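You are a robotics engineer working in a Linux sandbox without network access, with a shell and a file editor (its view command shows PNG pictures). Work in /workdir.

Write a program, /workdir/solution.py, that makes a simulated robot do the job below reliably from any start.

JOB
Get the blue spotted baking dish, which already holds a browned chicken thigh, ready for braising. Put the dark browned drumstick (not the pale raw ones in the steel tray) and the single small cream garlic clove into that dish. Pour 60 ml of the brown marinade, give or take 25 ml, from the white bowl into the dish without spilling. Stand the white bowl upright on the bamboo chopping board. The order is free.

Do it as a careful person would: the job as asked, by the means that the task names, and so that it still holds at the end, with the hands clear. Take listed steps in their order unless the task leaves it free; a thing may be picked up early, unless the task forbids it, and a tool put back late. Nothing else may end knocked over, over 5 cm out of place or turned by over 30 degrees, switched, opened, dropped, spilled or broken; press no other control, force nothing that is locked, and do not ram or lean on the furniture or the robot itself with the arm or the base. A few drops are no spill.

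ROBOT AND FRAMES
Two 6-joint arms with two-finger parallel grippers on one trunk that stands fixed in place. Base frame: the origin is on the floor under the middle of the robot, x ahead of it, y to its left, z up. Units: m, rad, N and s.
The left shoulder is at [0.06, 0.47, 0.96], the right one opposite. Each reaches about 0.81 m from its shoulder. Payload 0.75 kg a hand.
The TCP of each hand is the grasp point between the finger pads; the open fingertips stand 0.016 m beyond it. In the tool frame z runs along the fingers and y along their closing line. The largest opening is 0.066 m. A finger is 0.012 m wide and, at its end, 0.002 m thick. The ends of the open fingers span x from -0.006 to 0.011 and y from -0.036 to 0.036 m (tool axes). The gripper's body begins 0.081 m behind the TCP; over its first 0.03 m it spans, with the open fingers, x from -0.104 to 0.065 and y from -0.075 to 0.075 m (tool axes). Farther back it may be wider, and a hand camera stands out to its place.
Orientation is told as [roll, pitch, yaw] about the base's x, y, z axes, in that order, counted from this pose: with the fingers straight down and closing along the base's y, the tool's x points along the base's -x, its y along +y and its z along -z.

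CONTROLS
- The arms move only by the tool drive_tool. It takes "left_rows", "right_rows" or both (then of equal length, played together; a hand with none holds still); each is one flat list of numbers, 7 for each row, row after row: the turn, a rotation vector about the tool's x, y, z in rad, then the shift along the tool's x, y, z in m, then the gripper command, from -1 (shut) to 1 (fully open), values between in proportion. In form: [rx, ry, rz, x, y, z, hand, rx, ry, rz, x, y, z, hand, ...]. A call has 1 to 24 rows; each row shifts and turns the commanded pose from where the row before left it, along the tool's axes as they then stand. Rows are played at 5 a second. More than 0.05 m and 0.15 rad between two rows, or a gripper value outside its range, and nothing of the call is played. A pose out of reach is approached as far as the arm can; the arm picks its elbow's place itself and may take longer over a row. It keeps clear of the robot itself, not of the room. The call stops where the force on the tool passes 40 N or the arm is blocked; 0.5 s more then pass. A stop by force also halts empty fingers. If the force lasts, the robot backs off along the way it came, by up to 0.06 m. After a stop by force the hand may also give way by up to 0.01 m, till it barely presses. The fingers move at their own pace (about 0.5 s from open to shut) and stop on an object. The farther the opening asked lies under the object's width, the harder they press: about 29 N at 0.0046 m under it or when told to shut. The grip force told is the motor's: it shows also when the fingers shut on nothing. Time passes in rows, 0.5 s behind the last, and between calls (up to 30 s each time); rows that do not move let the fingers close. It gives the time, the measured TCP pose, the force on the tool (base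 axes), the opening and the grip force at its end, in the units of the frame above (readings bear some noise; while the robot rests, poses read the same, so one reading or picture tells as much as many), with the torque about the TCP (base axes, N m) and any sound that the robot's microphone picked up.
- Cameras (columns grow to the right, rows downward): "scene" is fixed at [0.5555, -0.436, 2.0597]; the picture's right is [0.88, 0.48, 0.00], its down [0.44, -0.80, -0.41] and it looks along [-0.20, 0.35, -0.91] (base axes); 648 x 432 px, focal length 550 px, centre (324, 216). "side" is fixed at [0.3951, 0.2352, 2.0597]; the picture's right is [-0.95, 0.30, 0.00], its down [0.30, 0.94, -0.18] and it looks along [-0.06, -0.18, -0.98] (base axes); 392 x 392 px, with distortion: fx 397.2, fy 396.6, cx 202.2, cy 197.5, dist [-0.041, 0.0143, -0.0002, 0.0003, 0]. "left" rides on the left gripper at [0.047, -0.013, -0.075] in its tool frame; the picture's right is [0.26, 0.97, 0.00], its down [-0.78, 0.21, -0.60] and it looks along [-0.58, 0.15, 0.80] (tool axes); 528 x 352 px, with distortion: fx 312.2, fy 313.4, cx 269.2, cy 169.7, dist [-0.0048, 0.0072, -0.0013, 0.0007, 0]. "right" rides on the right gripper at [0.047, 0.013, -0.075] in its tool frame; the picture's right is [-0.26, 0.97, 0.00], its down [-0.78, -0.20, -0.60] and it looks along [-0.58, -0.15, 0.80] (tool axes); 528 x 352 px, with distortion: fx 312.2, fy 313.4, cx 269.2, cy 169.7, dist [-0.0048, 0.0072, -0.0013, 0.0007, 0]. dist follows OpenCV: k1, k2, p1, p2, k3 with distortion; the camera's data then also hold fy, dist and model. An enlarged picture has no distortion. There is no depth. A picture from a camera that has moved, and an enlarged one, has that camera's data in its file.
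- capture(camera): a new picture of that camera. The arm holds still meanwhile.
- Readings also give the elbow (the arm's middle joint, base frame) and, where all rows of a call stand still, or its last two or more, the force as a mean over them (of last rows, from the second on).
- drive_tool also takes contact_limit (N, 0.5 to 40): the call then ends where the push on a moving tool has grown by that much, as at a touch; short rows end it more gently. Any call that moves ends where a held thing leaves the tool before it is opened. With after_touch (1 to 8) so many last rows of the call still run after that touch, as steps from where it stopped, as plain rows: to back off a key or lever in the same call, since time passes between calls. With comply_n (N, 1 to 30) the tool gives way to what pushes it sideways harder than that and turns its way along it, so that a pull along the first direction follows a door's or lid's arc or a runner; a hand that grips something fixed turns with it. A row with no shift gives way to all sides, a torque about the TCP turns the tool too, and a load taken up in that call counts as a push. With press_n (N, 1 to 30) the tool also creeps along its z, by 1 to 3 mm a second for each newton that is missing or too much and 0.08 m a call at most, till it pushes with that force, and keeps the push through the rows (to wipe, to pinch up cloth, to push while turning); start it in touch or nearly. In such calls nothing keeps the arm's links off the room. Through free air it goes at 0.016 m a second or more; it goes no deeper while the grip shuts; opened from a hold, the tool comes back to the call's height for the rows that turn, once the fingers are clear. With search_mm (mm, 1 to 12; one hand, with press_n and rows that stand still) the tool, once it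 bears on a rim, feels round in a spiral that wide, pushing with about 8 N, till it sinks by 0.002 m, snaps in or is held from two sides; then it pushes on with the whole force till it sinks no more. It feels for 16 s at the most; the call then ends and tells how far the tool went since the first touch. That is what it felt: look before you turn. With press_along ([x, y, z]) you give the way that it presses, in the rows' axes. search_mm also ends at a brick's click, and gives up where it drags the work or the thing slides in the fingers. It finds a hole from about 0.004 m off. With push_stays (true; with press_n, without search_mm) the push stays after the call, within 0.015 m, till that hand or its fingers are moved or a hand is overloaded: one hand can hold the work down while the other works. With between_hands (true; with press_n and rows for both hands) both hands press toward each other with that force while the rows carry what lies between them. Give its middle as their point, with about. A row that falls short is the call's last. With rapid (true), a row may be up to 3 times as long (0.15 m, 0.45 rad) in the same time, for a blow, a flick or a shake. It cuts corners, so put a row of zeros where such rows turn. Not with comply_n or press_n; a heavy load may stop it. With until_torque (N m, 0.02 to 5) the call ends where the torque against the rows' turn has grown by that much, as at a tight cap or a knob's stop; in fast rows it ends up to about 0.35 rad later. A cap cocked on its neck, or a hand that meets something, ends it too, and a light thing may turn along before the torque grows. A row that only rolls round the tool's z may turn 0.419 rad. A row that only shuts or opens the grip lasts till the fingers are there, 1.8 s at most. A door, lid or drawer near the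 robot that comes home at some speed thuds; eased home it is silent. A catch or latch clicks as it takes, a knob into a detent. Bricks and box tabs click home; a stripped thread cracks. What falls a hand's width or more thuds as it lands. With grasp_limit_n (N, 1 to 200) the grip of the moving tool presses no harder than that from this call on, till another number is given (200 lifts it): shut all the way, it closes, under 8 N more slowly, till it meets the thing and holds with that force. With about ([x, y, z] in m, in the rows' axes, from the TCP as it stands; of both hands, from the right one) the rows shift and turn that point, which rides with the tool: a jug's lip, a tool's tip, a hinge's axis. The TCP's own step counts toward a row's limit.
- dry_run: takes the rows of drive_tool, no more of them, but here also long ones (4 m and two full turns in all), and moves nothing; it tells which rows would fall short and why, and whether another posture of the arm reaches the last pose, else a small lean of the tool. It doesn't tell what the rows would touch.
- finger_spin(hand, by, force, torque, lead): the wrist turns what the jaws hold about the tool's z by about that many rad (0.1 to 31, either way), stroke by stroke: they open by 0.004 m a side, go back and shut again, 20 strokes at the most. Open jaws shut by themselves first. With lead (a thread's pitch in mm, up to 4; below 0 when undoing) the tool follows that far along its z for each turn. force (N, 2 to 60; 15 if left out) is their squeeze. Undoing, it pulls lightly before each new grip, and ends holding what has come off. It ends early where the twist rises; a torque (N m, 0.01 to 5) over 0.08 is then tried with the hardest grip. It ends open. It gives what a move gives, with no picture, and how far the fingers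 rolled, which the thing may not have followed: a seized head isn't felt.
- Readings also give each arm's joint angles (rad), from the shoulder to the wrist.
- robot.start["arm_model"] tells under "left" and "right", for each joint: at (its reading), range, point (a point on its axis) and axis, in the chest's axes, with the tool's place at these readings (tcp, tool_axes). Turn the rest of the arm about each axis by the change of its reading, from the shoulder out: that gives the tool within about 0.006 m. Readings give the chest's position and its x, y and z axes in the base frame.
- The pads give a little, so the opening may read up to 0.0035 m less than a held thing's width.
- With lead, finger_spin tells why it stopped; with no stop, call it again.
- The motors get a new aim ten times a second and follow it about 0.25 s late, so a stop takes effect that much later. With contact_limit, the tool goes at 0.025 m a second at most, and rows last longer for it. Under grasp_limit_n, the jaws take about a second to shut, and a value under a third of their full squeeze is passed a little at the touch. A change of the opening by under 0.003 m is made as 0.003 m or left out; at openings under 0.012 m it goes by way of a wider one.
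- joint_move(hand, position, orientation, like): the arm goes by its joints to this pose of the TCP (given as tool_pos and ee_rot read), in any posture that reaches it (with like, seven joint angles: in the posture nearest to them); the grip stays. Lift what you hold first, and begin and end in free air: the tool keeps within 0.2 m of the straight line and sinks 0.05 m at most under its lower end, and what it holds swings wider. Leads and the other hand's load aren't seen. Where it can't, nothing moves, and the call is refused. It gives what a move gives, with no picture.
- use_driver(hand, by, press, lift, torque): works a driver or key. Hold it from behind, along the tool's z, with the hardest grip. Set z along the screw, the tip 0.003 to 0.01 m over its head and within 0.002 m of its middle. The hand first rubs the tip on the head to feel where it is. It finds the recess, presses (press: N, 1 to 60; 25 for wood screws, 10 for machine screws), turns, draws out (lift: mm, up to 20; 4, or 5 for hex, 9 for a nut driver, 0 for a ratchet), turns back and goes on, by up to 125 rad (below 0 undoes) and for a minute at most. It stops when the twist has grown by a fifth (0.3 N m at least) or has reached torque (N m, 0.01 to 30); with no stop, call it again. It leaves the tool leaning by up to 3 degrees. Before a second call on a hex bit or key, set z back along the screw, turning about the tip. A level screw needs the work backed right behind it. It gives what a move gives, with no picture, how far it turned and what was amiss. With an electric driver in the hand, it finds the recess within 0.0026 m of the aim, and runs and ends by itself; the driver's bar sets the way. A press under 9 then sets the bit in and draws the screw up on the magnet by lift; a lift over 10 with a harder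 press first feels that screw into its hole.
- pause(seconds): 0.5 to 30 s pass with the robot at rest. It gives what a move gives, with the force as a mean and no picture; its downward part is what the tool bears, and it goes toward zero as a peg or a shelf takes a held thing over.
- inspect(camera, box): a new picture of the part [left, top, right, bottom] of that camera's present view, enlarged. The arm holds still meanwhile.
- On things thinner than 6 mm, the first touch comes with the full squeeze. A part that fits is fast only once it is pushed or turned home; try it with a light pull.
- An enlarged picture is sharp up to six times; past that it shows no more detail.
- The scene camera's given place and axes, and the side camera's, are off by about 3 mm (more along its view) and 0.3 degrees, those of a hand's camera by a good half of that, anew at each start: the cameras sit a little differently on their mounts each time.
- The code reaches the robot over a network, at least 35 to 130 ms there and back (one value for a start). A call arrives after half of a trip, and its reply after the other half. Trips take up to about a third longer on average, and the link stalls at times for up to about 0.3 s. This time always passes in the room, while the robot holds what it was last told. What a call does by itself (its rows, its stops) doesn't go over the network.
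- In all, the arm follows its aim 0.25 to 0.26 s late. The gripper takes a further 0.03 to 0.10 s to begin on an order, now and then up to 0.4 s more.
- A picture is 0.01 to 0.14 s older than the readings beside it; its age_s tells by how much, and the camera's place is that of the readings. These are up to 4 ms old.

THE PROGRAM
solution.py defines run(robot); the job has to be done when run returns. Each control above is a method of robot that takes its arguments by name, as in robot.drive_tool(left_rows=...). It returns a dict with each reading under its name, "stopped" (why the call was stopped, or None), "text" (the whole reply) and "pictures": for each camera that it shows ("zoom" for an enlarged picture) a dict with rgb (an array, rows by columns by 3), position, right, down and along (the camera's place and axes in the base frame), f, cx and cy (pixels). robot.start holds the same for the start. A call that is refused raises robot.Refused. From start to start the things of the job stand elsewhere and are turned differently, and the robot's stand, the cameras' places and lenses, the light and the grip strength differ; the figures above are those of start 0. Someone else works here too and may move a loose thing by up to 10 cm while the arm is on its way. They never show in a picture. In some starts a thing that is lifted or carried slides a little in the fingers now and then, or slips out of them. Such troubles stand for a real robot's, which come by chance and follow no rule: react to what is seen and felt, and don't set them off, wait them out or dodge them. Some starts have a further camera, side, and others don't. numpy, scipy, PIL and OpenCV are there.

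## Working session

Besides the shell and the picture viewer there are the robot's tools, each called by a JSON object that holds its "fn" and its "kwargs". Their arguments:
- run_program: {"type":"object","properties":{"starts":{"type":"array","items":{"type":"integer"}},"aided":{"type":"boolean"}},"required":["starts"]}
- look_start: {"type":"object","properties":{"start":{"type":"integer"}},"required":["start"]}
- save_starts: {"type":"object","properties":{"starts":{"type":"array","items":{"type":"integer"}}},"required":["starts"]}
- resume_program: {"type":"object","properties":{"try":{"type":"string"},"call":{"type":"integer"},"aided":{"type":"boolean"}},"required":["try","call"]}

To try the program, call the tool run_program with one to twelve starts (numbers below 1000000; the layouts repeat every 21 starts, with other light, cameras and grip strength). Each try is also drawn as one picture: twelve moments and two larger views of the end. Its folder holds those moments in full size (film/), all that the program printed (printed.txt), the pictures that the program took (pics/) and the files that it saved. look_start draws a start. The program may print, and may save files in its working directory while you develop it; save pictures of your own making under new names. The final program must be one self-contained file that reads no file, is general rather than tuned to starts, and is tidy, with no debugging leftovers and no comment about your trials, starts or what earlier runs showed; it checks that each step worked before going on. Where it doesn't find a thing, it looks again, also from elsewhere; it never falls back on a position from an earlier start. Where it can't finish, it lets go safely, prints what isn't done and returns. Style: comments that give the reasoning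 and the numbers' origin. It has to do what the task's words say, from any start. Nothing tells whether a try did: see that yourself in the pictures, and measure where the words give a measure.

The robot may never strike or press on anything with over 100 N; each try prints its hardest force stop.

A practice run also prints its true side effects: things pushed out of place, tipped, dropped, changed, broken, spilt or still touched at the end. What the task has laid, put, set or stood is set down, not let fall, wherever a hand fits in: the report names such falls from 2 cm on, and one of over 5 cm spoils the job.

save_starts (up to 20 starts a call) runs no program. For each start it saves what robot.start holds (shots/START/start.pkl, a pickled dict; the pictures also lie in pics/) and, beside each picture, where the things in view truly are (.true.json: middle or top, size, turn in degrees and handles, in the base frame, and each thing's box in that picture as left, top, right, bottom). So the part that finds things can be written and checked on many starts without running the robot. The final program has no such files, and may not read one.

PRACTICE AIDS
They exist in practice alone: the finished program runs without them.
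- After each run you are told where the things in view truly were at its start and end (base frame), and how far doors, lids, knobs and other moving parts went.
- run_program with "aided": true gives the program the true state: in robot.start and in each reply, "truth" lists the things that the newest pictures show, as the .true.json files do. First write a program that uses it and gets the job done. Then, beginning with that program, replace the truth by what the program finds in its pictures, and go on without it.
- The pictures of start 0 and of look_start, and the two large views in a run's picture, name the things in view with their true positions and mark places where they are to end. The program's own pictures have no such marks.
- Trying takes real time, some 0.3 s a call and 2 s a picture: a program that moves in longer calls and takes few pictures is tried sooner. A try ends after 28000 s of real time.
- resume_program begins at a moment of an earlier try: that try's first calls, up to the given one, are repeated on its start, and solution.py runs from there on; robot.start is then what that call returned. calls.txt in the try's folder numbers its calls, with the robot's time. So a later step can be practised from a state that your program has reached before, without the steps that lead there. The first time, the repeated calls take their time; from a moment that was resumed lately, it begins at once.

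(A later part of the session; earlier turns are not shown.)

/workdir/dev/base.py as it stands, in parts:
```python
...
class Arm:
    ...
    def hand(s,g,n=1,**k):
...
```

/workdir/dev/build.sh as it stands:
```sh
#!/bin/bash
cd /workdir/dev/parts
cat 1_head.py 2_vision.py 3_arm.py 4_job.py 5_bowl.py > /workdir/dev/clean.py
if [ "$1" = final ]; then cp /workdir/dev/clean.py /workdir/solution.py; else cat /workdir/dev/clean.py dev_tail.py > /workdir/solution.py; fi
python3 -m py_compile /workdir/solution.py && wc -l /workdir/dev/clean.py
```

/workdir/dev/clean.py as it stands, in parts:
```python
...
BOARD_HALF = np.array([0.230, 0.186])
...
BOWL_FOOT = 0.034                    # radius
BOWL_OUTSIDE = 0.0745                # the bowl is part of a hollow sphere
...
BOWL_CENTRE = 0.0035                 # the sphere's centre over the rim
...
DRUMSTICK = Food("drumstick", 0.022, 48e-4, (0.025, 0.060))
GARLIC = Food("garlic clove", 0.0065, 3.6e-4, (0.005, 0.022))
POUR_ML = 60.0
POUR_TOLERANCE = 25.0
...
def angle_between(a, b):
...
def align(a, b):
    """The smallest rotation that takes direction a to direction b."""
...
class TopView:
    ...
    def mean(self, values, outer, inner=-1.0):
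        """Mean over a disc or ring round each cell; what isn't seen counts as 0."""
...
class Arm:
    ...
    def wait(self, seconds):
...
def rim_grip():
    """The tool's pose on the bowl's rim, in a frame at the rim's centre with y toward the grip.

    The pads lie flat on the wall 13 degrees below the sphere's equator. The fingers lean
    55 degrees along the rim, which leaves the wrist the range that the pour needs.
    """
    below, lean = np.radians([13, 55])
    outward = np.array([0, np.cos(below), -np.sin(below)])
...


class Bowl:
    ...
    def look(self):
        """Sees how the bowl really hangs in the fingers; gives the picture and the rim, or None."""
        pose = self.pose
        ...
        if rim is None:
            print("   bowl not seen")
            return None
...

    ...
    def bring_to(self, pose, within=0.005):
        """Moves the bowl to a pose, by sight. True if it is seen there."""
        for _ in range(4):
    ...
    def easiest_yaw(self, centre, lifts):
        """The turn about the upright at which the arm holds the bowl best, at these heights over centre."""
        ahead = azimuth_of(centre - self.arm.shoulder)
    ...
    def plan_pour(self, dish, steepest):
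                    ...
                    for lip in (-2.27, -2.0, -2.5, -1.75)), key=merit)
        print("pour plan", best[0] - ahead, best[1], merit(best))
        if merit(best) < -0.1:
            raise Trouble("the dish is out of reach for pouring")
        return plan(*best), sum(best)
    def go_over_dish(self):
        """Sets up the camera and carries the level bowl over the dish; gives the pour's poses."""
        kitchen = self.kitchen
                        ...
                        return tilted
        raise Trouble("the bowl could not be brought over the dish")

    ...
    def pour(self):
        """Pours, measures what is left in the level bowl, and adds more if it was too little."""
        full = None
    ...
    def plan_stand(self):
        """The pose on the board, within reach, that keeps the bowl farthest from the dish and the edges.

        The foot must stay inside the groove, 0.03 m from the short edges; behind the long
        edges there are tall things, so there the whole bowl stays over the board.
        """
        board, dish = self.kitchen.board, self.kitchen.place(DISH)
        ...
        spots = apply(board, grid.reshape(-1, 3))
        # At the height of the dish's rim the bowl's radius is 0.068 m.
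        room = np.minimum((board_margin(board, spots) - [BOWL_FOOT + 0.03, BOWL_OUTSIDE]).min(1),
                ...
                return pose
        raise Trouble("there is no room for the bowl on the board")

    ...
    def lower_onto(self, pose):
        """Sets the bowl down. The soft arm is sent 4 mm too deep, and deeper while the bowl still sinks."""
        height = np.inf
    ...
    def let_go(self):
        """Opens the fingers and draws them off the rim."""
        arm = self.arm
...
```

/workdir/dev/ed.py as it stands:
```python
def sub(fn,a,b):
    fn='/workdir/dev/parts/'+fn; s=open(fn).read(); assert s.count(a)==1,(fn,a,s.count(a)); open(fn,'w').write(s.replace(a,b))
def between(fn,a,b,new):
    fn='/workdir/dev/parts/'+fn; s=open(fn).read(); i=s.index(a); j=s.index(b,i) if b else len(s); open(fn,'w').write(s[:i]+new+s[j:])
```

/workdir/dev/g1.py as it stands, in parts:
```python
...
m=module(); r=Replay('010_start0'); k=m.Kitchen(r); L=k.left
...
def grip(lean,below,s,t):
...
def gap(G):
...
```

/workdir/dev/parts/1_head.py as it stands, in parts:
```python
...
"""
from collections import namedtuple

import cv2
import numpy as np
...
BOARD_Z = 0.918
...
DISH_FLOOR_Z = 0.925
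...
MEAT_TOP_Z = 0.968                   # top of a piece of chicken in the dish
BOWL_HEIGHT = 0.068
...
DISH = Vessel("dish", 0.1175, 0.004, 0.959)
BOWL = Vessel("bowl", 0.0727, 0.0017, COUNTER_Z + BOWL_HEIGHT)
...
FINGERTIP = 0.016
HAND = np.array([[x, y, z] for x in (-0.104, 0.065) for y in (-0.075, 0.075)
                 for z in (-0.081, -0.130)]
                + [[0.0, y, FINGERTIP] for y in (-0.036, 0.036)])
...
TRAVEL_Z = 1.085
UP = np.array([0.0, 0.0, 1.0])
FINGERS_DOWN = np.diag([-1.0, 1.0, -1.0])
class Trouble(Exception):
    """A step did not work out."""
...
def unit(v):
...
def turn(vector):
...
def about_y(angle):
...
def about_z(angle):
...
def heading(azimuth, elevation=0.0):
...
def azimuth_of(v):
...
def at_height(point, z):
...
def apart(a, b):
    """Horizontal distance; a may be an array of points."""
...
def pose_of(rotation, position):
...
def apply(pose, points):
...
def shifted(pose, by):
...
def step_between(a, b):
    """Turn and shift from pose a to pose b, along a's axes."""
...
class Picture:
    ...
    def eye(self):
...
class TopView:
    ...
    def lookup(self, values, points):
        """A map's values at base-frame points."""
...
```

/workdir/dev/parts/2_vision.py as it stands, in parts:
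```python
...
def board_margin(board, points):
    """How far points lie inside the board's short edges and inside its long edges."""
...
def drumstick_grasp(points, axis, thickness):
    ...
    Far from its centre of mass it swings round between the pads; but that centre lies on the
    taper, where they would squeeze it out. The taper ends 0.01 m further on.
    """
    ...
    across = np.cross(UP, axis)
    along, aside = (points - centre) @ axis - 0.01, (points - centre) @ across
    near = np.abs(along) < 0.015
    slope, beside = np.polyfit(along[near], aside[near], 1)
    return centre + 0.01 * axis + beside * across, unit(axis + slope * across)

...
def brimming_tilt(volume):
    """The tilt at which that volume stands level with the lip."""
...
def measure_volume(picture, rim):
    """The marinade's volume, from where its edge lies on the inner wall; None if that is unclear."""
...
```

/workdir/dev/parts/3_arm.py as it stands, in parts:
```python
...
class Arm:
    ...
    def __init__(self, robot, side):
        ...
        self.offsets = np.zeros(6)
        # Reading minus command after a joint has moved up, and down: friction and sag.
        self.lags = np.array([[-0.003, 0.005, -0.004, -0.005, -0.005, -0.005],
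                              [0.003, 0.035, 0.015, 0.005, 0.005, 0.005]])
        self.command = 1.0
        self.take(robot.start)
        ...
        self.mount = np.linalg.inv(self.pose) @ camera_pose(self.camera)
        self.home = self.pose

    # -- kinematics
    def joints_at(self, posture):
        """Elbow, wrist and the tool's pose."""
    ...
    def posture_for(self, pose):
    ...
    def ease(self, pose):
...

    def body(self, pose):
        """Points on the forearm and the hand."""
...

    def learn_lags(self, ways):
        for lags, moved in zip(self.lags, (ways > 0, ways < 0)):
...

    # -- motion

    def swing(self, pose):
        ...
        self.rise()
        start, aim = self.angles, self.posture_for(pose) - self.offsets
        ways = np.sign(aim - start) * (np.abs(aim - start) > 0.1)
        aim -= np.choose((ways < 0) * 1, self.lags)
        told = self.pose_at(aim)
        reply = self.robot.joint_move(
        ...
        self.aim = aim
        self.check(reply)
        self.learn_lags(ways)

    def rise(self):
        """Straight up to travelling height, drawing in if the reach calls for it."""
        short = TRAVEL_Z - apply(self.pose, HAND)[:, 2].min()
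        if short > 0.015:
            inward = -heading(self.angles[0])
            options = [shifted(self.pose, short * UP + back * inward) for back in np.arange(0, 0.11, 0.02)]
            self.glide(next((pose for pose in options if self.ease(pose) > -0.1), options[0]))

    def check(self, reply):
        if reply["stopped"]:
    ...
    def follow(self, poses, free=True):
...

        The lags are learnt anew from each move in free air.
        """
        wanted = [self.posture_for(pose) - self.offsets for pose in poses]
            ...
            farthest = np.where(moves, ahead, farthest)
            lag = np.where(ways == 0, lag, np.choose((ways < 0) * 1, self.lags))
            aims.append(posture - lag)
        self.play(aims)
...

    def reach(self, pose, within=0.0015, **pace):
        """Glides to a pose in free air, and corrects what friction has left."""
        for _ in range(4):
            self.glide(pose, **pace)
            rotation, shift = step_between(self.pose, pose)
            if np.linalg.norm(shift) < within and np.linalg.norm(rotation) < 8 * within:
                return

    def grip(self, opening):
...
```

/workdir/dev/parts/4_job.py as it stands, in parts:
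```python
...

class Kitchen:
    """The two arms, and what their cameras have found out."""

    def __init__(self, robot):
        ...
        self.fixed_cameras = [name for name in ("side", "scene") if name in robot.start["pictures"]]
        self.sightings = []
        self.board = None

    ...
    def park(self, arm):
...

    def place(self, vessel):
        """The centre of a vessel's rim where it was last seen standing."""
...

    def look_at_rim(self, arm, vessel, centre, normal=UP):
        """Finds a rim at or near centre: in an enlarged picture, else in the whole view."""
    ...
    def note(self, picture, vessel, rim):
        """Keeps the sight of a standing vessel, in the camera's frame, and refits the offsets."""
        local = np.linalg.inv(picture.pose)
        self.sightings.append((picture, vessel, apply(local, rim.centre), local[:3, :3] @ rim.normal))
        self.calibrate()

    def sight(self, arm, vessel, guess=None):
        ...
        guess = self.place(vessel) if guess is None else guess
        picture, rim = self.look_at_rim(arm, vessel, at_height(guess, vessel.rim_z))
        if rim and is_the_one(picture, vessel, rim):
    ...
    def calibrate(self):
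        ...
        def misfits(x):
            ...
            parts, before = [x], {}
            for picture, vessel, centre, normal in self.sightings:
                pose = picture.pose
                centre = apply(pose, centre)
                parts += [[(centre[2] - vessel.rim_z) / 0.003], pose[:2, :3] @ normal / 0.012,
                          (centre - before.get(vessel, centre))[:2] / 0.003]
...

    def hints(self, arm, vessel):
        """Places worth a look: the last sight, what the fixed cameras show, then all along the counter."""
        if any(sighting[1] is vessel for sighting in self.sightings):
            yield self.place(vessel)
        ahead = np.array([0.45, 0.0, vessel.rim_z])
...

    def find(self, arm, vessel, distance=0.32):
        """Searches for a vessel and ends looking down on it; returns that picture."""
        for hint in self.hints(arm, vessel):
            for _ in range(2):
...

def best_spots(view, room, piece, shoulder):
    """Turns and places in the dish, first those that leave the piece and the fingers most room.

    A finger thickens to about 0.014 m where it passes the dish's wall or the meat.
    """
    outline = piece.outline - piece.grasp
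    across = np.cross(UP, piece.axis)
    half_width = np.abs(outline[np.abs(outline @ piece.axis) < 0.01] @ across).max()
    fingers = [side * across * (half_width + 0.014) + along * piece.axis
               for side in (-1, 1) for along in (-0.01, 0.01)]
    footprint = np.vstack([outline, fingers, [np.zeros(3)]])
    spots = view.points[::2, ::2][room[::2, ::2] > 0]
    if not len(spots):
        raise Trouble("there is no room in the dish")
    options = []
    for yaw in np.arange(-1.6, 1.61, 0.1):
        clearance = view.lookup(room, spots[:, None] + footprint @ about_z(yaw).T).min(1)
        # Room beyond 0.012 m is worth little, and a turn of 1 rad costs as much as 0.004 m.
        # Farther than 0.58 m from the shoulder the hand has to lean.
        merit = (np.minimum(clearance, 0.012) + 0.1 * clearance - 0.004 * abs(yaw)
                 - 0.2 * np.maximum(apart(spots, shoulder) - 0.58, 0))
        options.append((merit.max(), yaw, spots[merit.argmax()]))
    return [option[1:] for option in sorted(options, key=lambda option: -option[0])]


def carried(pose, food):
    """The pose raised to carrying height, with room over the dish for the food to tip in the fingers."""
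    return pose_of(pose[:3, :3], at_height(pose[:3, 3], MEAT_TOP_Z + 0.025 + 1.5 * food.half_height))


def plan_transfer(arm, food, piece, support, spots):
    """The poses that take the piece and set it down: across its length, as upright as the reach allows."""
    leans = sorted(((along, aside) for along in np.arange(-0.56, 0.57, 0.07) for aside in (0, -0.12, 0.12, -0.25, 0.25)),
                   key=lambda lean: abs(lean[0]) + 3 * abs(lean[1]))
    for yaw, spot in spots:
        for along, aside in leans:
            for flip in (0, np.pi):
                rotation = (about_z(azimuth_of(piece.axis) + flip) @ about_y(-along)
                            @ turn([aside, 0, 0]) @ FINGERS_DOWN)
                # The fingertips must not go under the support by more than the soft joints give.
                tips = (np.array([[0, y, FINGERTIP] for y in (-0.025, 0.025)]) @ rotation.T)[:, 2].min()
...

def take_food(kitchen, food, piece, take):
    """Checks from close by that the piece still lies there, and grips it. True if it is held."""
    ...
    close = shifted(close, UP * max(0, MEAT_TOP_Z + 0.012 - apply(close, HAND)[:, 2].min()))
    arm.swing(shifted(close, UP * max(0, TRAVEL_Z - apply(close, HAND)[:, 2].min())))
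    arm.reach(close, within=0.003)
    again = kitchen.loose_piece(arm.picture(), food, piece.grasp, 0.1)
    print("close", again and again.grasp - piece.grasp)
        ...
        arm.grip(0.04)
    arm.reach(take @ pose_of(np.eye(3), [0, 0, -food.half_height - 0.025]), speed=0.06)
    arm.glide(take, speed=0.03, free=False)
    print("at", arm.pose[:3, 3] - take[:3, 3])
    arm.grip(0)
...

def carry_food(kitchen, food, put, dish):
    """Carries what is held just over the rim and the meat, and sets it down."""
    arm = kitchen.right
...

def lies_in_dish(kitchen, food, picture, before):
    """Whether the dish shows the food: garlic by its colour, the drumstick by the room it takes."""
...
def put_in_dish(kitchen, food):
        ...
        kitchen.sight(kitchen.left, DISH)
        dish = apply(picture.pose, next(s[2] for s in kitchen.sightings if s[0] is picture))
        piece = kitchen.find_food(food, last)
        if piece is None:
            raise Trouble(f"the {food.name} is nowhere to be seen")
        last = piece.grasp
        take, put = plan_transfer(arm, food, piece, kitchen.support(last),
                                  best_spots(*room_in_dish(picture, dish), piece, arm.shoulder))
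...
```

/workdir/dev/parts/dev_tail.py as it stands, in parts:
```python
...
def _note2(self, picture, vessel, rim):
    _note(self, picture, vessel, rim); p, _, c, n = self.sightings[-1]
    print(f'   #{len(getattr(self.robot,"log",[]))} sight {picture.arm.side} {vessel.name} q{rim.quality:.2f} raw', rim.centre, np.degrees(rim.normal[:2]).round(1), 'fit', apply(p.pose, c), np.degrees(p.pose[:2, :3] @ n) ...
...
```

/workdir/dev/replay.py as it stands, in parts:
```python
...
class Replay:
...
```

```bash
cd /workdir/dev; cp -r parts parts_bak1; cat > e1.py <<'E'
from ed import *
f='3_arm.py'
between(f,"        # Reading minus command after a joint has moved up","        self.command = 1.0","        self.trim = np.zeros(6)\n")
sub(f,"        self.home = self.pose\n","")
between(f,"    def learn_lags(self, ways):","    # -- motion",'''    def lag(self, posture, ways):
        """Reading minus command after the joints have moved these ways: their sag less their friction.

        Both are measured on the empty arm; the shoulder's grow with the wrist's distance from it.
        """
        lever = apart(self.joints_at(posture)[1], self.shoulder)
        sag = np.array([0, 0.06 * lever - 0.004, 0.0063, 0, 0.0013, 0])
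        friction = np.array([0.0027, 0.008 + 0.023 * lever, 0.0077, 0.0043, 0.0046, 0.0038])
        return sag + self.trim - ways * friction

''')
sub(f,'''        start, aim = self.angles, self.posture_for(pose) - self.offsets
        ways = np.sign(aim - start) * (np.abs(aim - start) > 0.1)
        aim -= np.choose((ways < 0) * 1, self.lags)
''','''        wanted = self.posture_for(pose) - self.offsets
        aim = wanted - self.lag(wanted, np.sign(wanted - self.angles))
''')
sub(f,'''        self.check(reply)
        self.learn_lags(ways)
''','''        self.check(reply)
''')
between(f,"    def rise(self):","    def check(self, reply):",'''    def rise(self):
        """Up to travelling height."""
        short = TRAVEL_Z - apply(self.pose, HAND)[:, 2].min()
        if short > 0.015:
            self.glide(self.drawn_in(shifted(self.pose, short * UP)))

''')
sub(f,'''    def body(self, pose):''','''    def drawn_in(self, pose):
        """The pose, moved toward the shoulder as far as it takes to keep the elbow well bent."""
        inward = -heading(self.posture_for(pose)[0])
        options = [shifted(pose, back * inward) for back in np.arange(0, 0.13, 0.005)]
        return next((option for option in options if self.posture_for(option)[2] > 0.85), options[-1])

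    def body(self, pose):''')
sub(f,"        The lags are learnt anew from each move in free air.\n","        What is left after a move in free air, such as a load's sag, goes into the trim.\n")
sub(f,"np.choose((ways < 0) * 1, self.lags))\n            aims","self.lag(posture, ways))\n            aims")
sub(f,"            self.learn_lags(ways)\n","            self.trim += 0.4 * np.clip(self.angles - wanted[-1], -0.01, 0.01) * (ways != 0)\n")
sub(f,'''        """Glides to a pose in free air, and corrects what friction has left."""
        for _ in range(4):
            self.glide(pose, **pace)
            rotation, shift = step_between(self.pose, pose)
            if np.linalg.norm(shift) < within and np.linalg.norm(rotation) < 8 * within:
                return
''','''        """Glides to a pose and corrects what friction has left; that is never as much as 0.012 m."""
        for _ in range(3):
            self.glide(pose, **pace)
            rotation, shift = map(np.linalg.norm, step_between(self.pose, pose))
            if shift > 0.012:
                raise Trouble(f"something is in the {self.side} hand's way")
            if shift < within and rotation < 10 * within:
                return
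''')
sub(f,"within=0.0015, **pace","within=0.002, **pace")

f='2_vision.py'
sub(f,"The taper ends 0.01 m further on.","The taper ends 0.016 m further on.")
sub(f,"@ axis - 0.01, (points","@ axis - 0.016, (points")
sub(f,"return centre + 0.01 * axis","return centre + 0.016 * axis")

f='4_job.py'
sub(f,'''class Kitchen:
''','''# A standing vessel in a hand camera's picture. The rim's centre and normal are in the camera's
# frame, so that they follow the fitted offsets; height is where the rim has to be.
Sighting = namedtuple("Sighting", "picture vessel centre normal height")


class Kitchen:
''')
between(f,"    def place(self, vessel):","    def look_at_rim(",'''    def place(self, vessel, picture=None):
        """The centre of a vessel's rim where it stood at the last sight, or in that picture."""
        seen = next(seen for seen in reversed(self.sightings)
                    if seen.vessel is vessel and picture in (None, seen.picture))
        return apply(seen.picture.pose, seen.centre)

    def standing(self, vessel, point):
        """The centre of the rim of a vessel that stands at a point."""
        if vessel is BOWL and board_margin(self.board, point).min() > 0:
            return at_height(point, BOARD_Z + BOWL_HEIGHT)
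        return at_height(point, vessel.rim_z)

''')
sub(f,'''        """Keeps the sight of a standing vessel, in the camera's frame, and refits the offsets."""
        local = np.linalg.inv(picture.pose)
        self.sightings.append((picture, vessel, apply(local, rim.centre), local[:3, :3] @ rim.normal))
''','''        """Keeps the sight of a standing vessel and refits the offsets."""
        local = np.linalg.inv(picture.pose)
        self.sightings.append(Sighting(picture, vessel, apply(local, rim.centre), local[:3, :3] @ rim.normal,
                                       self.standing(vessel, rim.centre)[2]))
''')
sub(f,"self.look_at_rim(arm, vessel, at_height(guess, vessel.rim_z))","self.look_at_rim(arm, vessel, self.standing(vessel, guess))")
sub(f,"for picture, vessel, centre, normal in self.sightings:","for picture, vessel, centre, normal, height in self.sightings:")
sub(f,"(centre[2] - vessel.rim_z) / 0.003","(centre[2] - height) / 0.003")
sub(f,'''    def hints(self, arm, vessel):
        """Places worth a look: the last sight, what the fixed cameras show, then all along the counter."""
        if any(sighting[1] is vessel for sighting in self.sightings):
''','''    def hints(self, arm, vessel, near):
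        """Places worth a look: the known ones, what the fixed cameras show, then all along the counter."""
        if near is not None:
            yield self.standing(vessel, near)
        if any(seen.vessel is vessel for seen in self.sightings):
''')
sub(f,"    def find(self, arm, vessel, distance=0.32):","    def find(self, arm, vessel, distance=0.32, near=None):")
sub(f,"self.hints(arm, vessel):","self.hints(arm, vessel, near):")
between(f,"def best_spots(","def take_food(",'''def best_spots(view, room, piece, shoulder):
    """For each turn of the piece: a merit, the turn, and the place in the dish with most room.

    The fingers need room too; one thickens to about 0.014 m where it passes the wall or the meat.
    """
    outline = piece.outline - piece.grasp
    across = np.cross(UP, piece.axis)
    half_width = np.abs(outline[np.abs(outline @ piece.axis) < 0.01] @ across).max()
    fingers = [side * across * (half_width + 0.014) + along * piece.axis
               for side in (-1, 1) for along in (-0.01, 0.01)]
    footprint = np.vstack([outline, fingers, [np.zeros(3)]])
    spots = view.points[::2, ::2][room[::2, ::2] > 0]
    if not len(spots):
        raise Trouble("there is no room in the dish")
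    options = []
    for yaw in np.arange(-2.0, 2.01, 0.1):
        clearance = view.lookup(room, spots[:, None] + footprint @ about_z(yaw).T).min(1)
        # Room beyond 0.012 m is worth little, and a turn of 1 rad costs as much as 0.004 m.
        # Farther than 0.58 m from the shoulder the hand has to lean.
        merit = (np.minimum(clearance, 0.012) + 0.1 * clearance - 0.004 * abs(yaw)
                 - 0.2 * np.maximum(apart(spots, shoulder) - 0.58, 0))
        options.append((merit.max(), yaw, spots[merit.argmax()]))
    return options


def takes_of(arm, food, piece, support):
    """The reachable poses that grip the piece across its length, each with a cost for its lean.

    Leaning along the piece does little harm; leaning aside lifts one pad off its middle.
    """
    for flip, along, aside in product((0, np.pi), np.arange(-0.84, 0.85, 0.07),
                                      (0, -0.12, 0.12, -0.25, 0.25, -0.4, 0.4, -0.55, 0.55)):
        rotation = about_z(azimuth_of(piece.axis) + flip) @ about_y(-along) @ turn([aside, 0, 0]) @ FINGERS_DOWN
        # The fingertips must not go under the support by more than the soft joints give.
        tips = (np.array([[0, y, FINGERTIP] for y in (-0.025, 0.025)]) @ rotation.T)[:, 2].min()
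        pose = pose_of(rotation, at_height(piece.grasp, support + max(food.half_height - 0.003, -tips - 0.001)))
        if arm.ease(pose) > 0.05 and apply(pose, HAND[:-2])[:, 2].min() > DISH.rim_z:
            yield 0.01 * abs(along) + 0.03 * abs(aside), pose


def plan_transfer(arm, food, piece, support, spots):
    """The poses that take the piece and set it down; the hand may lean further on the way, to reach."""
    takes = list(takes_of(arm, food, piece, support))
    options = [(cost - merit + 0.04 * extra, take, yaw, spot, extra)
               for (cost, take), (merit, yaw, spot), extra in product(takes, spots, (0, 0.15, 0.3))]
    for _, take, yaw, spot, extra in sorted(options, key=lambda option: option[0]):
        further = turn(extra * unit(np.cross(spot - arm.shoulder, UP)))
        put = pose_of(further @ about_z(yaw) @ take[:3, :3],
                      at_height(spot, DISH_FLOOR_Z + take[2, 3] - support + 0.002))
        # A joint that would have to turn by more than 2.3 rad goes the long way round.
        if (arm.ease(put) > 0.05 and apply(put, HAND[:-2])[:, 2].min() > MEAT_TOP_Z
                and np.abs(arm.posture_for(put) - arm.posture_for(take)).max() < 2.3):
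            return take, put
    raise Trouble(f"the {food.name} is out of reach")


''')
sub(f,'''    arm.swing(shifted(close, UP * max(0, TRAVEL_Z - apply(close, HAND)[:, 2].min())))
    arm.reach(close, within=0.003)
''','''    arm.swing(arm.drawn_in(shifted(close, UP * max(0, TRAVEL_Z - apply(close, HAND)[:, 2].min()))))
    arm.glide(arm.drawn_in(close))
''')
sub(f,'''    arm.reach(take @ pose_of(np.eye(3), [0, 0, -food.half_height - 0.025]), speed=0.06)
    arm.glide(take, speed=0.03, free=False)
''','''    arm.reach(take @ pose_of(np.eye(3), [0, 0, -food.half_height - 0.025]), within=0.003, speed=0.06)
    arm.reach(take, within=0.003, speed=0.03, free=False)
''')
between(f,"def carry_food(","def lies_in_dish(",'''def carry_food(kitchen, food, piece, put, dish):
    """Carries what is held so high that it would clear the rim and the meat even hanging, and sets it down."""
    arm = kitchen.right
    high = MEAT_TOP_Z + max(apart(piece.outline, piece.grasp).max(), 0.035) + 0.005

    def over(pose, height):
        return arm.drawn_in(pose_of(pose[:3, :3], at_height(pose[:3, 3], height)))

    taken = arm.pose
    arm.glide(over(taken, taken[2, 3] + 0.04), speed=0.04)
    arm.glide(over(taken, high), speed=0.08)
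    kitchen.left.picture(arm.pose[:3, 3], 0.13)
    for _ in range(3):
        if not holds(arm, food):
            return
        arm.glide(over(put, high))
        moved = at_height(kitchen.place(DISH) - dish, 0) if kitchen.sight(kitchen.left, DISH) else np.zeros(3)
        print("dish moved", moved, "width", arm.width)
        if np.linalg.norm(moved) < 0.008:
            arm.glide(over(put, put[2, 3] + 0.04), speed=0.06)
            arm.glide(put, speed=0.03, free=False)
            print("put", put[:3, 3], arm.pose[:3, 3] - put[:3, 3], arm.width)
            release(arm)
            return
        put, dish = shifted(put, moved), dish + moved


''')
sub(f,"        dish = apply(picture.pose, next(s[2] for s in kitchen.sightings if s[0] is picture))\n        piece","        piece")
sub(f,"        last = piece.grasp\n","        last, dish = piece.grasp, kitchen.place(DISH, picture)\n")
sub(f,"carry_food(kitchen, food, put, dish)\n        except","carry_food(kitchen, food, piece, put, dish)\n        except")
sub('1_head.py',"from collections import namedtuple\n","from collections import namedtuple\nfrom itertools import product\n")
sub('dev_tail.py',"p, _, c, n = self.sightings[-1]","p, _, c, n, _ = self.sightings[-1]")
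E
python3 e1.py && ./build.sh && python3 - <<'E'
from g1 import *
for a in ((38,20,.003,-.009),(35,17,.006,-.008),(40,20,-.002,-.008),(35,17,.002,-.008)):
    G=grip(*np.radians(a[:2]),*a[2:]); print(a,np.round(gap(G),4),G[:3,3],m.apply(G,m.HAND[:-2])[:,2].min())
print(L.limits)
E
```

```text
1454 /workdir/dev/clean.py
(38, 20, 0.003, -0.009) [0.0168 0.0661 0.022  0.032 ] [ 0.0089  0.0694 -0.0184] -0.021656142263473743
(35, 17, 0.006, -0.008) [0.0141 0.0675 0.0183 0.0321] [ 0.01    0.0694 -0.0181] -0.012196666919245357
(40, 20, -0.002, -0.008) [0.0172 0.0659 0.022  0.0289] [ 0.0048  0.0706 -0.0151] -0.021698429499224132
(35, 17, 0.002, -0.008) [0.013  0.068  0.0183 0.0294] [ 0.0077  0.0704 -0.0149] -0.009063230936003733
[[-3.0545  3.0542]
 [-1.619   1.4179]
 [-0.1614  2.9104]
 [-3.0536  3.055 ]
 [-1.8328  2.199 ]
 [-3.0549  3.0538]]
```

```bash
cd /workdir/dev; cat > parts/5_bowl.py <<'E'


# ---------------------------------------------------------------- the bowl

def rim_grip():
    """The tool's pose on the bowl's rim, in a frame at the rim's centre with y toward the grip.

    The fingers lie along the wall 20 degrees below the sphere's equator and reach 0.03 m
    down it, so that their edges wedge against its curve. They lean 38 degrees along the rim,
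    which gives the wrist the range for the pour; leaning more, they would lose their hold.
    """
    below, lean = np.radians([20, 38])
    outward = np.array([0, np.cos(below), -np.sin(below)])
    along = turn(-lean * outward) @ [0, -np.sin(below), -np.cos(below)]
    aside = np.cross(outward, along)
    return pose_of(np.c_[aside, outward, along],
                   BOWL_CENTRE * UP + BOWL.radius * outward + 0.003 * along - 0.009 * aside)


class Bowl:
    """The bowl in the left hand, watched by the right hand's camera. Its pose is that of its rim."""

    GRIP = rim_grip()
    # The way out of the grip, in the bowl's frame: up, and back along the fingers.
    WAY_OUT = unit(UP - GRIP[:3, 2])
    # The rim's centre when carried and poured from: tilted, the foot hangs 0.08 m lower.
    HIGH = MEAT_TOP_Z + 0.08 + 0.022

    def __init__(self, kitchen):
        self.kitchen, self.arm, self.eye = kitchen, kitchen.left, kitchen.right
        self.in_hand = np.linalg.inv(self.GRIP)
        self.origin = None               # where it stood before it was lifted
        self.last_seen = None
        self.full = None
        self.poured = 0.0

    @property
    def pose(self):
        return self.arm.pose @ self.in_hand

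    @property
    def held(self):
        """The wall is 0.004 m thick, and its curve adds up to 0.014 m to the reading."""
        return self.arm.command == -1 and 0.002 < self.arm.width < 0.02

    def tool_for(self, pose):
        return pose @ np.linalg.inv(self.in_hand)

    def level(self, height=None):
        """The bowl's present pose made level, at another height if that is given."""
        pose = self.pose
        return pose_of(align(pose[:3, 2], UP) @ pose[:3, :3], at_height(pose[:3, 3], height or pose[2, 3]))

    def drawn_in(self, pose):
        return self.arm.drawn_in(self.tool_for(pose)) @ self.in_hand

    def move(self, pose, speed=0.08, rate=0.25, free=True):
        if not self.held:
            raise Trouble("the bowl has left the fingers")
        self.arm.glide(self.tool_for(pose), speed, rate, self.in_hand[:3, 3], free)

    def look(self):
        """Sees how the bowl really hangs in the fingers; gives the picture and the rim, or None."""
        pose = self.pose
        picture, rim = self.kitchen.look_at_rim(self.eye, BOWL, pose[:3, 3], pose[:3, 2])
        if rim is None:
            print("   bowl not seen")
            return None
        self.last_seen = rim.centre
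        self.in_hand = np.linalg.inv(self.arm.pose) @ pose_of(align(pose[:3, 2], rim.normal) @ pose[:3, :3], rim.centre)
        N = self.GRIP @ self.in_hand; print(f"   #{len(self.kitchen.robot.log)} bowl", rim.centre, np.degrees(rim.normal[:2]).round(1), round(rim.quality, 2), "in hand", (N[:3, 3] * 1e3).round(0), np.degrees(N[:2, 2]).round(1), "w", self.arm.width, "V", round(measure_volume(picture, rim) or 0))
        return picture, rim

    def bring_to(self, pose, within=0.006, speed=0.08):
        """Moves the bowl to a pose, by sight."""
        for _ in range(3):
            self.move(pose, speed)
            if not (self.look() or self.look()):
                raise Trouble("the bowl is out of sight")
            if (np.linalg.norm(self.pose[:3, 3] - pose[:3, 3]) < within
                    and angle_between(self.pose[:3, 2], pose[:3, 2]) < 8 * within):
                return

    def volume(self):
        for _ in range(2):
            seen = self.look()
            volume = measure_volume(*seen) if seen else None
            if volume is not None:
                return volume
        raise Trouble("the marinade's level is not to be seen")

    def easiest_yaw(self, centre, lifts):
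        """The turn about the upright at which the arm holds the bowl best, at these heights over centre."""
        ahead = azimuth_of(centre - self.arm.shoulder)

        def merit(yaw):
            ease = min(self.arm.ease(self.tool_for(pose_of(about_z(yaw), centre + lift * UP))) for lift in lifts)
            return min(ease, 0.3) - 0.1 * abs(yaw - ahead - 0.4)

        return max(ahead + np.arange(-0.6, 1.41, 0.1), key=merit)

    # -- taking it

    def take(self):
        """Finds the bowl, pinches its rim and lifts it, looking at each stage whether it hangs level."""
        kitchen, arm = self.kitchen, self.arm
        kitchen.park(self.eye)
        kitchen.find(arm, BOWL, 0.28, self.last_seen)
        for sideways in (-0.9, 0.9) if self.last_seen is None else ():
            if kitchen.go_to_view(arm, kitchen.place(BOWL), 0.28, 1.0, sideways):
                kitchen.sight(arm, BOWL)
        self.in_hand = np.linalg.inv(self.GRIP)
        self.last_seen = centre = kitchen.standing(BOWL, kitchen.place(BOWL))
        self.origin = pose_of(about_z(self.easiest_yaw(centre, (0, self.HIGH - centre[2]))), centre)
        grip = self.tool_for(self.origin)
        # From here the fingertips clear the rim by 0.02 m.
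        before = shifted(grip, self.origin[:3, :3] @ self.WAY_OUT * 0.055)
        arm.swing(arm.drawn_in(shifted(before, 0.1 * UP)))
        arm.grip(0.05)
        kitchen.go_to_view(self.eye, centre + 0.04 * UP, 0.34, 0.95, avoid=[grip])
        for pose in (None, before):
            if pose is not None:
                arm.reach(pose, within=0.003)
            if not kitchen.sight(self.eye, BOWL) or apart(kitchen.place(BOWL), centre) > 0.015:
                self.last_seen = kitchen.place(BOWL)
                raise Trouble("the bowl is no longer where it was")
        arm.reach(grip, speed=0.03, free=False)
        arm.grip(0)
        self.look()
        self.bring_to(self.level(centre[2] + 0.025), speed=0.02)
        # A good pinch gives by 0.2 rad at most as it takes the weight.
        if angle_between((self.GRIP @ self.in_hand)[:3, 2], UP) > 0.35:
            raise Trouble("the bowl turns in the fingers")
        self.bring_to(self.drawn_in(self.level(self.HIGH)), within=0.01, speed=0.05)

    # -- pouring

    def plan_pour(self, dish, steepest):
        """A function from tilt to the bowl's pose over the dish, and the azimuth that it pours to.

        The marinade clings to the outer wall and falls from under the bowl's middle, so that
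        goes over the dish's middle, or up to 0.035 m short of it if the reach calls for that.
        """
        ahead = azimuth_of(dish - self.arm.shoulder)

        def plan(yaw, lip, short):
            way = heading(ahead + yaw + lip)
            centre = at_height(dish - 0.01 * way - short * heading(ahead), self.HIGH)
            return lambda tilt: pose_of(turn(np.cross(UP, way) * tilt) @ about_z(ahead + yaw), centre)

        def merit(option):
            tools = [self.tool_for(plan(*option)(tilt)) for tilt in np.linspace(0, steepest, 4)]
            clearance = min(apply(tool, HAND)[:, 2].min() for tool in tools) - MEAT_TOP_Z
            return min(*map(self.arm.ease, tools), 0.15, 10 * clearance) - 0.05 * abs(option[1] + 2.3) - 4 * option[2]

        # The fingers are at 1.57 rad round the rim; a lip at -2.3 faces the watching arm.
        best = max(product(np.arange(-0.2, 1.41, 0.1), (-1.7, -2.0, -2.3, -2.6, -2.9), (0, 0.02, 0.035)), key=merit)
        print("pour plan", best, merit(best))
        if merit(best) < -0.3:
            raise Trouble("the dish is out of reach for pouring")
        return plan(*best), ahead + best[0] + best[1]

    def go_over_dish(self):
        """Sets up the camera and carries the level bowl over the dish; gives the pour's poses."""
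        kitchen = self.kitchen
        for _ in range(4):
            dish = kitchen.place(DISH)
            tilted, way = self.plan_pour(dish, 1.1)
            # From in front of the lip the camera sees the marinade's edge at every tilt.
            kitchen.go_to_view(self.eye, tilted(0)[:3, 3] - 0.04 * UP, 0.32, 0.9, azimuth=way + 0.25,
                               avoid=[self.tool_for(tilted(tilt)) for tilt in (0, 0.5, 1.0)])
            if not kitchen.sight(self.eye, DISH):
                kitchen.find(self.eye, DISH)
            elif apart(kitchen.place(DISH), dish) < 0.01:
                self.bring_to(tilted(0))
                kitchen.sight(self.eye, DISH)
                if apart(kitchen.place(DISH), dish) < 0.01:
                    return tilted
        raise Trouble("the bowl could not be brought over the dish")

    def pour_rest(self, tilted):
        """Tilts on in small steps till enough has left the bowl, and tilts back.

        A degree of tilt is worth about 8 ml, and the flow lags it by some seconds.
        """
        tilt = brimming_tilt(self.full - self.poured) - 0.08
        steepest = brimming_tilt(max(self.full - POUR_ML - POUR_TOLERANCE, 0)) + 0.12
        try:
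            # Coming from well below, no correction can spill over the lip.
            self.bring_to(tilted(tilt - 0.15))
            self.move(tilted(tilt))
            self.arm.wait(1.0)
            # Tilted, the surface reads a little lower than at rest, so like is compared with like.
            full, flow = self.volume() + self.poured, 0.0
            while self.poured + 0.7 * flow < POUR_ML - 4 and tilt < steepest:
                if flow < 5:
                    tilt += 0.025
                    self.move(tilted(tilt))
                else:
                    self.arm.wait(0.6)
                gone = full - self.volume()
                self.poured, flow = gone, max(gone - self.poured, 0.0)
                print("tilt", np.degrees(tilt).round(1), self.poured)
        finally:
            if self.held:
                self.move(tilted(tilt - 0.25), rate=0.6)
                self.move(tilted(0))

    def pour(self):
        """Pours, measures what is left in the level bowl, and adds more if it was too little."""
        tilted = self.go_over_dish()
        for _ in range(4):
            # The marinade comes to rest, and the last drops fall while the bowl is over the dish.
            self.arm.wait(2.0)
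            left = np.mean([self.volume(), self.volume()])
            self.full = self.full or left
            self.poured = self.full - left
            print("poured", self.poured, "of", self.full)
            if self.has_poured:
                return
            self.pour_rest(tilted)

    @property
    def has_poured(self):
        """The volume is seen to within about 10 ml, so only the middle half of the tolerance counts."""
        return self.poured > POUR_ML - POUR_TOLERANCE / 2

    # -- standing it on the board

    def plan_stand(self):
        """The pose on the board, within reach, that keeps the bowl farthest from the dish and the edges.

        The foot must stay inside the groove, 0.03 m from the short edges; behind the long
        edges there are tall things, so there the whole bowl stays over the board.
        """
        board, dish = self.kitchen.board, self.kitchen.place(DISH)
        grid = np.stack(np.meshgrid(*(np.arange(-half, half, 0.004) for half in BOARD_HALF), [BOWL_HEIGHT]), -1)
        spots = apply(board, grid.reshape(-1, 3))
        # At the height of the dish's rim the bowl's radius is 0.068 m.
        room = np.minimum((board_margin(board, spots) - [BOWL_FOOT + 0.025, BOWL_OUTSIDE]).min(1),
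                          apart(spots, dish) - (DISH.radius + DISH.edge + 0.068))
        # Beyond 0.68 m from the shoulder the elbow gets straight.
        merit = room - 0.2 * np.maximum(apart(spots, self.arm.shoulder) - 0.68, 0)
        for index in np.argsort(-merit)[:200:2]:
            pose = pose_of(about_z(self.easiest_yaw(spots[index], (0, 0.04))), spots[index])
            if room[index] > -0.012 and self.arm.ease(self.tool_for(pose)) > 0:
                print("stand", spots[index] - dish, room[index], azimuth_of(pose[:3, 0]), self.arm.posture_for(self.tool_for(pose)))
                return pose
        raise Trouble("there is no room for the bowl on the board")

    def stand_on_board(self):
        kitchen = self.kitchen
        for _ in range(3):
            dish, stand = kitchen.place(DISH), self.plan_stand()
            self.move(self.drawn_in(shifted(stand, (self.HIGH - stand[2, 3]) * UP)))
            kitchen.go_to_view(self.eye, stand[:3, 3] + 0.02 * UP, 0.34, 1.0, avoid=[self.tool_for(stand)])
            kitchen.sight(self.eye, DISH)
            if apart(kitchen.place(DISH), dish) < 0.006:
                break
        self.look()
        # At 0.05 m the foot is still over the dish's rim.
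        self.bring_to(self.drawn_in(shifted(stand, 0.05 * UP)), speed=0.05)
        self.bring_to(shifted(stand, 0.015 * UP), within=0.003, speed=0.04)
        self.origin = stand
        self.lower_onto(stand)
        self.let_go()

    def stands_on_board(self):
        """Whether the free bowl is seen upright, with its whole foot on the board."""
        try:
            self.kitchen.find(self.eye, BOWL, near=self.last_seen)
        except Trouble:
            return False
        seen = self.kitchen.sightings[-1]
        self.last_seen = self.kitchen.place(BOWL)
        return (angle_between(seen.picture.pose[:3, :3] @ seen.normal, UP) < 0.1
                and abs(self.last_seen[2] - seen.height) < 0.01
                and board_margin(self.kitchen.board, self.last_seen).min() > BOWL_FOOT)

    def lower_onto(self, pose):
        """Sets the bowl down. The soft arm is sent 4 mm too deep, and deeper while the bowl still sinks."""
        height, in_hand = np.inf, self.in_hand
        for deeper in (0.004, 0.008, 0.012, 0.016):
            self.move(shifted(pose, -deeper * UP), speed=0.02, free=False)
            seen = self.look()
            self.in_hand = in_hand
            if not seen or seen[1].centre[2] > height - 0.0012:
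                break
            height = seen[1].centre[2]

    def let_go(self):
        """Opens the fingers and draws them off the rim."""
        arm = self.arm
        if arm.command == -1:
            arm.grip(0.04)
        if arm.pose[2, 3] < BOARD_Z + BOWL_HEIGHT + 0.02:
            arm.glide(arm.drawn_in(shifted(arm.pose, self.level()[:3, :3] @ self.WAY_OUT * 0.055)), speed=0.04)
        arm.rise()

    def put_back(self):
        """After a trouble: stands a bowl that is still held where it stood before, and frees the hand."""
        if self.held:
            if apart(self.pose[:3, 3], self.origin[:3, 3]) > 0.03:
                self.move(self.drawn_in(self.level(self.HIGH)))
                self.move(self.drawn_in(shifted(self.origin, (self.HIGH - self.origin[2, 3]) * UP)))
                self.kitchen.go_to_view(self.eye, self.origin[:3, 3] + 0.04 * UP, 0.34, 0.95,
                                        avoid=[self.tool_for(self.origin)])
            self.look()
            self.move(shifted(self.origin, 0.015 * UP), speed=0.04)
            self.lower_onto(self.origin)
        self.let_go()


def serve_marinade(kitchen):
    """Pours and stands the bowl; after a trouble it starts over from a standing bowl. Gives what isn't done."""
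    bowl, stands = Bowl(kitchen), False
    for _ in range(6):
        try:
            bowl.take()
            if not bowl.has_poured:
                bowl.pour()
            bowl.stand_on_board()
        except kitchen.troubles as trouble:
            print(trouble)
            if not persist(kitchen, bowl.put_back):
                break
        if bowl.has_poured and persist(kitchen, kitchen.park, kitchen.left):
            stands = bowl.stands_on_board()
            if stands:
                break
    undone = [] if stands else ["the bowl does not stand on the board"]
    if abs(bowl.poured - POUR_ML) > POUR_TOLERANCE:
        undone.append(f"{bowl.poured:.0f} ml were poured instead of {POUR_ML:.0f}")
    return undone


def persist(kitchen, step, *arguments):
    """Tries a step up to three times; True once it went through."""
    for _ in range(3):
        try:
            step(*arguments)
            return True
        except kitchen.troubles as trouble:
            print(trouble)
    return False


def run(robot):
    kitchen = Kitchen(robot)
    kitchen.survey()
    print("board", kitchen.board[:3, 3] - kitchen.place(DISH), azimuth_of(kitchen.board[:3, 0]), kitchen.place(DISH))
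    put_in_dish(kitchen, DRUMSTICK)
    put_in_dish(kitchen, GARLIC)
    print(serve_marinade(kitchen))
    kitchen.park(kitchen.left)
    kitchen.find(kitchen.right, DISH)
    kitchen.park(kitchen.right)
E
python3 - <<'E'
from ed import *
sub('4_job.py',"        self.sightings = []\n","        self.troubles = (Trouble, robot.Refused)\n        self.sightings = []\n")
E
./build.sh; cat > t19.py <<'E'
from replay import *
from lay import layout
import time
m=module(); r=Replay('010_start0'); k=m.Kitchen(r); L=k.left
for d,bw in(((.45,-.1),(.492,.265)),((.45,-.05),(.5,.363)),((.4,0),(.354,.308)),((.45,0),(.414,.412))):
    dish=np.r_[d,.959]; k.place=lambda v,p=None:dish; k.board=m.pose_of(m.about_z(np.radians(-92)),np.r_[np.add(d,(.065,-.032)),.918])
    b=m.Bowl(k); c=np.r_[bw,.968]; y=b.easiest_yaw(c,(0,.1)); print('take yaw',y,L.posture_for(b.tool_for(m.pose_of(m.about_z(y),c))))
    for droop in(0,.15):
        b.in_hand=np.linalg.inv(b.GRIP)@m.pose_of(m.turn([droop,0,0]),[0,0,0])
        t=time.time(); T,way=b.plan_pour(dish,1.1); print(' way',way,[L.posture_for(b.tool_for(T(x))).round(2) for x in(0,1.1)],time.time()-t)
        t=time.time(); s=b.plan_stand(); print('  ',[(b.drawn_in(m.shifted(s,h*m.UP))[:3,3]-dish).round(3) for h in(.084,.05,.015)],time.time()-t)
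E
python3 t19.py
```

```text
1486 /workdir/dev/clean.py
take yaw -0.443070532423546 [-0.1168  0.407   1.6627 -0.8317  0.6591  0.7741]
pour plan (np.float64(0.8), -2.3, 0.035) -0.09029698575835854
 way -2.470746113393143 [array([-0.94,  0.66,  0.92,  0.31,  0.88, -1.01]), array([-1.19,  0.76,  0.94,  1.46,  1.14, -1.15])] 0.09323787689208984
stand [0.1447 0.1313 0.027 ] 0.005000000000000081 0.11296978767842303 [-0.6793  0.8406  0.893   0.3767  0.7436 -1.1045]
   [array([0.121, 0.15 , 0.111]), array([0.133, 0.141, 0.077]), array([0.145, 0.131, 0.042])] 0.018172740936279297
pour plan (np.float64(0.9000000000000001), -2.6, 0.02) 0.014465950945989084
 way -2.670746113393143 [array([-0.95,  0.68,  0.96,  0.35,  0.76, -1.22]), array([-1.13,  0.71,  1.17,  1.79,  0.93, -1.77])] 0.09220290184020996
stand [0.1605 0.1228 0.027 ] 0.012534376769356204 0.11769545279231819 [-0.6509  0.8761  0.8971  0.2847  0.5927 -1.1156]
   [array([0.141, 0.138, 0.111]), array([0.153, 0.129, 0.077]), array([0.16 , 0.123, 0.042])] 0.004476308822631836
take yaw -0.23855132795975362 [ 0.1103  0.3382  1.7608 -0.866   0.6545  0.8314]
pour plan (np.float64(0.8), -2.3, 0) 0.08750682959753142
 way -2.427295218001612 [array([-0.9 ,  0.64,  0.96,  0.31,  0.87, -1.01]), array([-1.15,  0.74,  0.98,  1.47,  1.15, -1.17])] 0.09207534790039062
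stand [0.1645 0.1226 0.027 ] 0.013000000000000088 0.17815658347837549 [-0.6139  0.8023  0.9603  0.3887  0.7166 -1.1206]
   [array([0.148, 0.134, 0.111]), array([0.16 , 0.126, 0.077]), array([0.164, 0.123, 0.042])] 0.004530668258666992
pour plan (np.float64(0.6000000000000001), -2.3, 0) 0.15
 way -2.627295218001612 [array([-0.8 ,  0.64,  1.02, -0.09,  0.68, -0.6 ]), array([-1.04,  0.6 ,  1.19,  1.52,  0.72, -1.3 ])] 0.09205150604248047
stand [0.1645 0.1226 0.027 ] 0.013000000000000088 0.17815658347837549 [-0.5888  0.7731  1.0795  0.3208  0.5164 -1.1575]
   [array([0.164, 0.123, 0.111]), array([0.164, 0.123, 0.077]), array([0.164, 0.123, 0.042])] 0.004450082778930664
take yaw -0.5036262961240963 [ 0.0038  0.0179  2.1493 -0.948   0.7186  1.0464]
pour plan (np.float64(0.5), -2.3, 0) 0.15
 way -2.7445348891961414 [array([-0.8 ,  0.44,  1.26, -0.06,  0.71, -0.44]), array([-1.09,  0.39,  1.52,  1.7 ,  0.78, -1.41])] 0.09294652938842773
stand [0.1683 0.1185 0.027 ] 0.013499999999999693 0.2949825607867118 [-0.6332  0.5818  1.3294  0.5828  0.6461 -1.4157]
   [array([0.168, 0.118, 0.111]), array([0.168, 0.118, 0.077]), array([0.168, 0.118, 0.042])] 0.004404783248901367
pour plan (np.float64(0.6000000000000001), -2.3, 0) 0.15
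 way -2.6445348891961418 [array([-0.79,  0.4 ,  1.38, -0.14,  0.56, -0.54]), array([-1.07,  0.38,  1.53,  1.64,  0.74, -1.47])] 0.09205198287963867
stand [0.1683 0.1185 0.027 ] 0.013499999999999693 0.594982560786712 [-0.7282  0.5988  1.3733  0.859   0.7291 -2.0317]
   [array([0.168, 0.118, 0.111]), array([0.168, 0.118, 0.077]), array([0.168, 0.118, 0.042])] 0.004338502883911133
take yaw -0.16239891349272542 [ 0.3041  0.0824  2.0808 -0.9439  0.6934  1.0109]
pour plan (np.float64(0.4000000000000001), -2.3, 0) 0.15
 way -2.778154483585592 [array([-0.71,  0.58,  1.04, -0.17,  0.8 , -0.28]), array([-0.97,  0.46,  1.41,  1.74,  0.63, -1.39])] 0.09096145629882812
stand [0.1682 0.1145 0.027 ] 0.013499999999999693 0.2328767150723643 [-0.5589  0.7263  1.0914  0.4144  0.6659 -1.1538]
   [array([0.168, 0.114, 0.111]), array([0.168, 0.114, 0.077]), array([0.168, 0.114, 0.042])] 0.004311084747314453
pour plan (np.float64(0.6000000000000001), -2.3, 0) 0.15
 way -2.5781544835855916 [array([-0.74,  0.5 ,  1.23, -0.11,  0.61, -0.57]), array([-1.  ,  0.47,  1.39,  1.6 ,  0.73, -1.4 ])] 0.09170913696289062
stand [0.1682 0.1145 0.027 ] 0.013499999999999693 0.43287671507236425 [-0.6079  0.7047  1.1973  0.6507  0.597  -1.641 ]
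   [array([0.168, 0.114, 0.111]), array([0.168, 0.114, 0.077]), array([0.168, 0.114, 0.042])] 0.0043392181396484375
```

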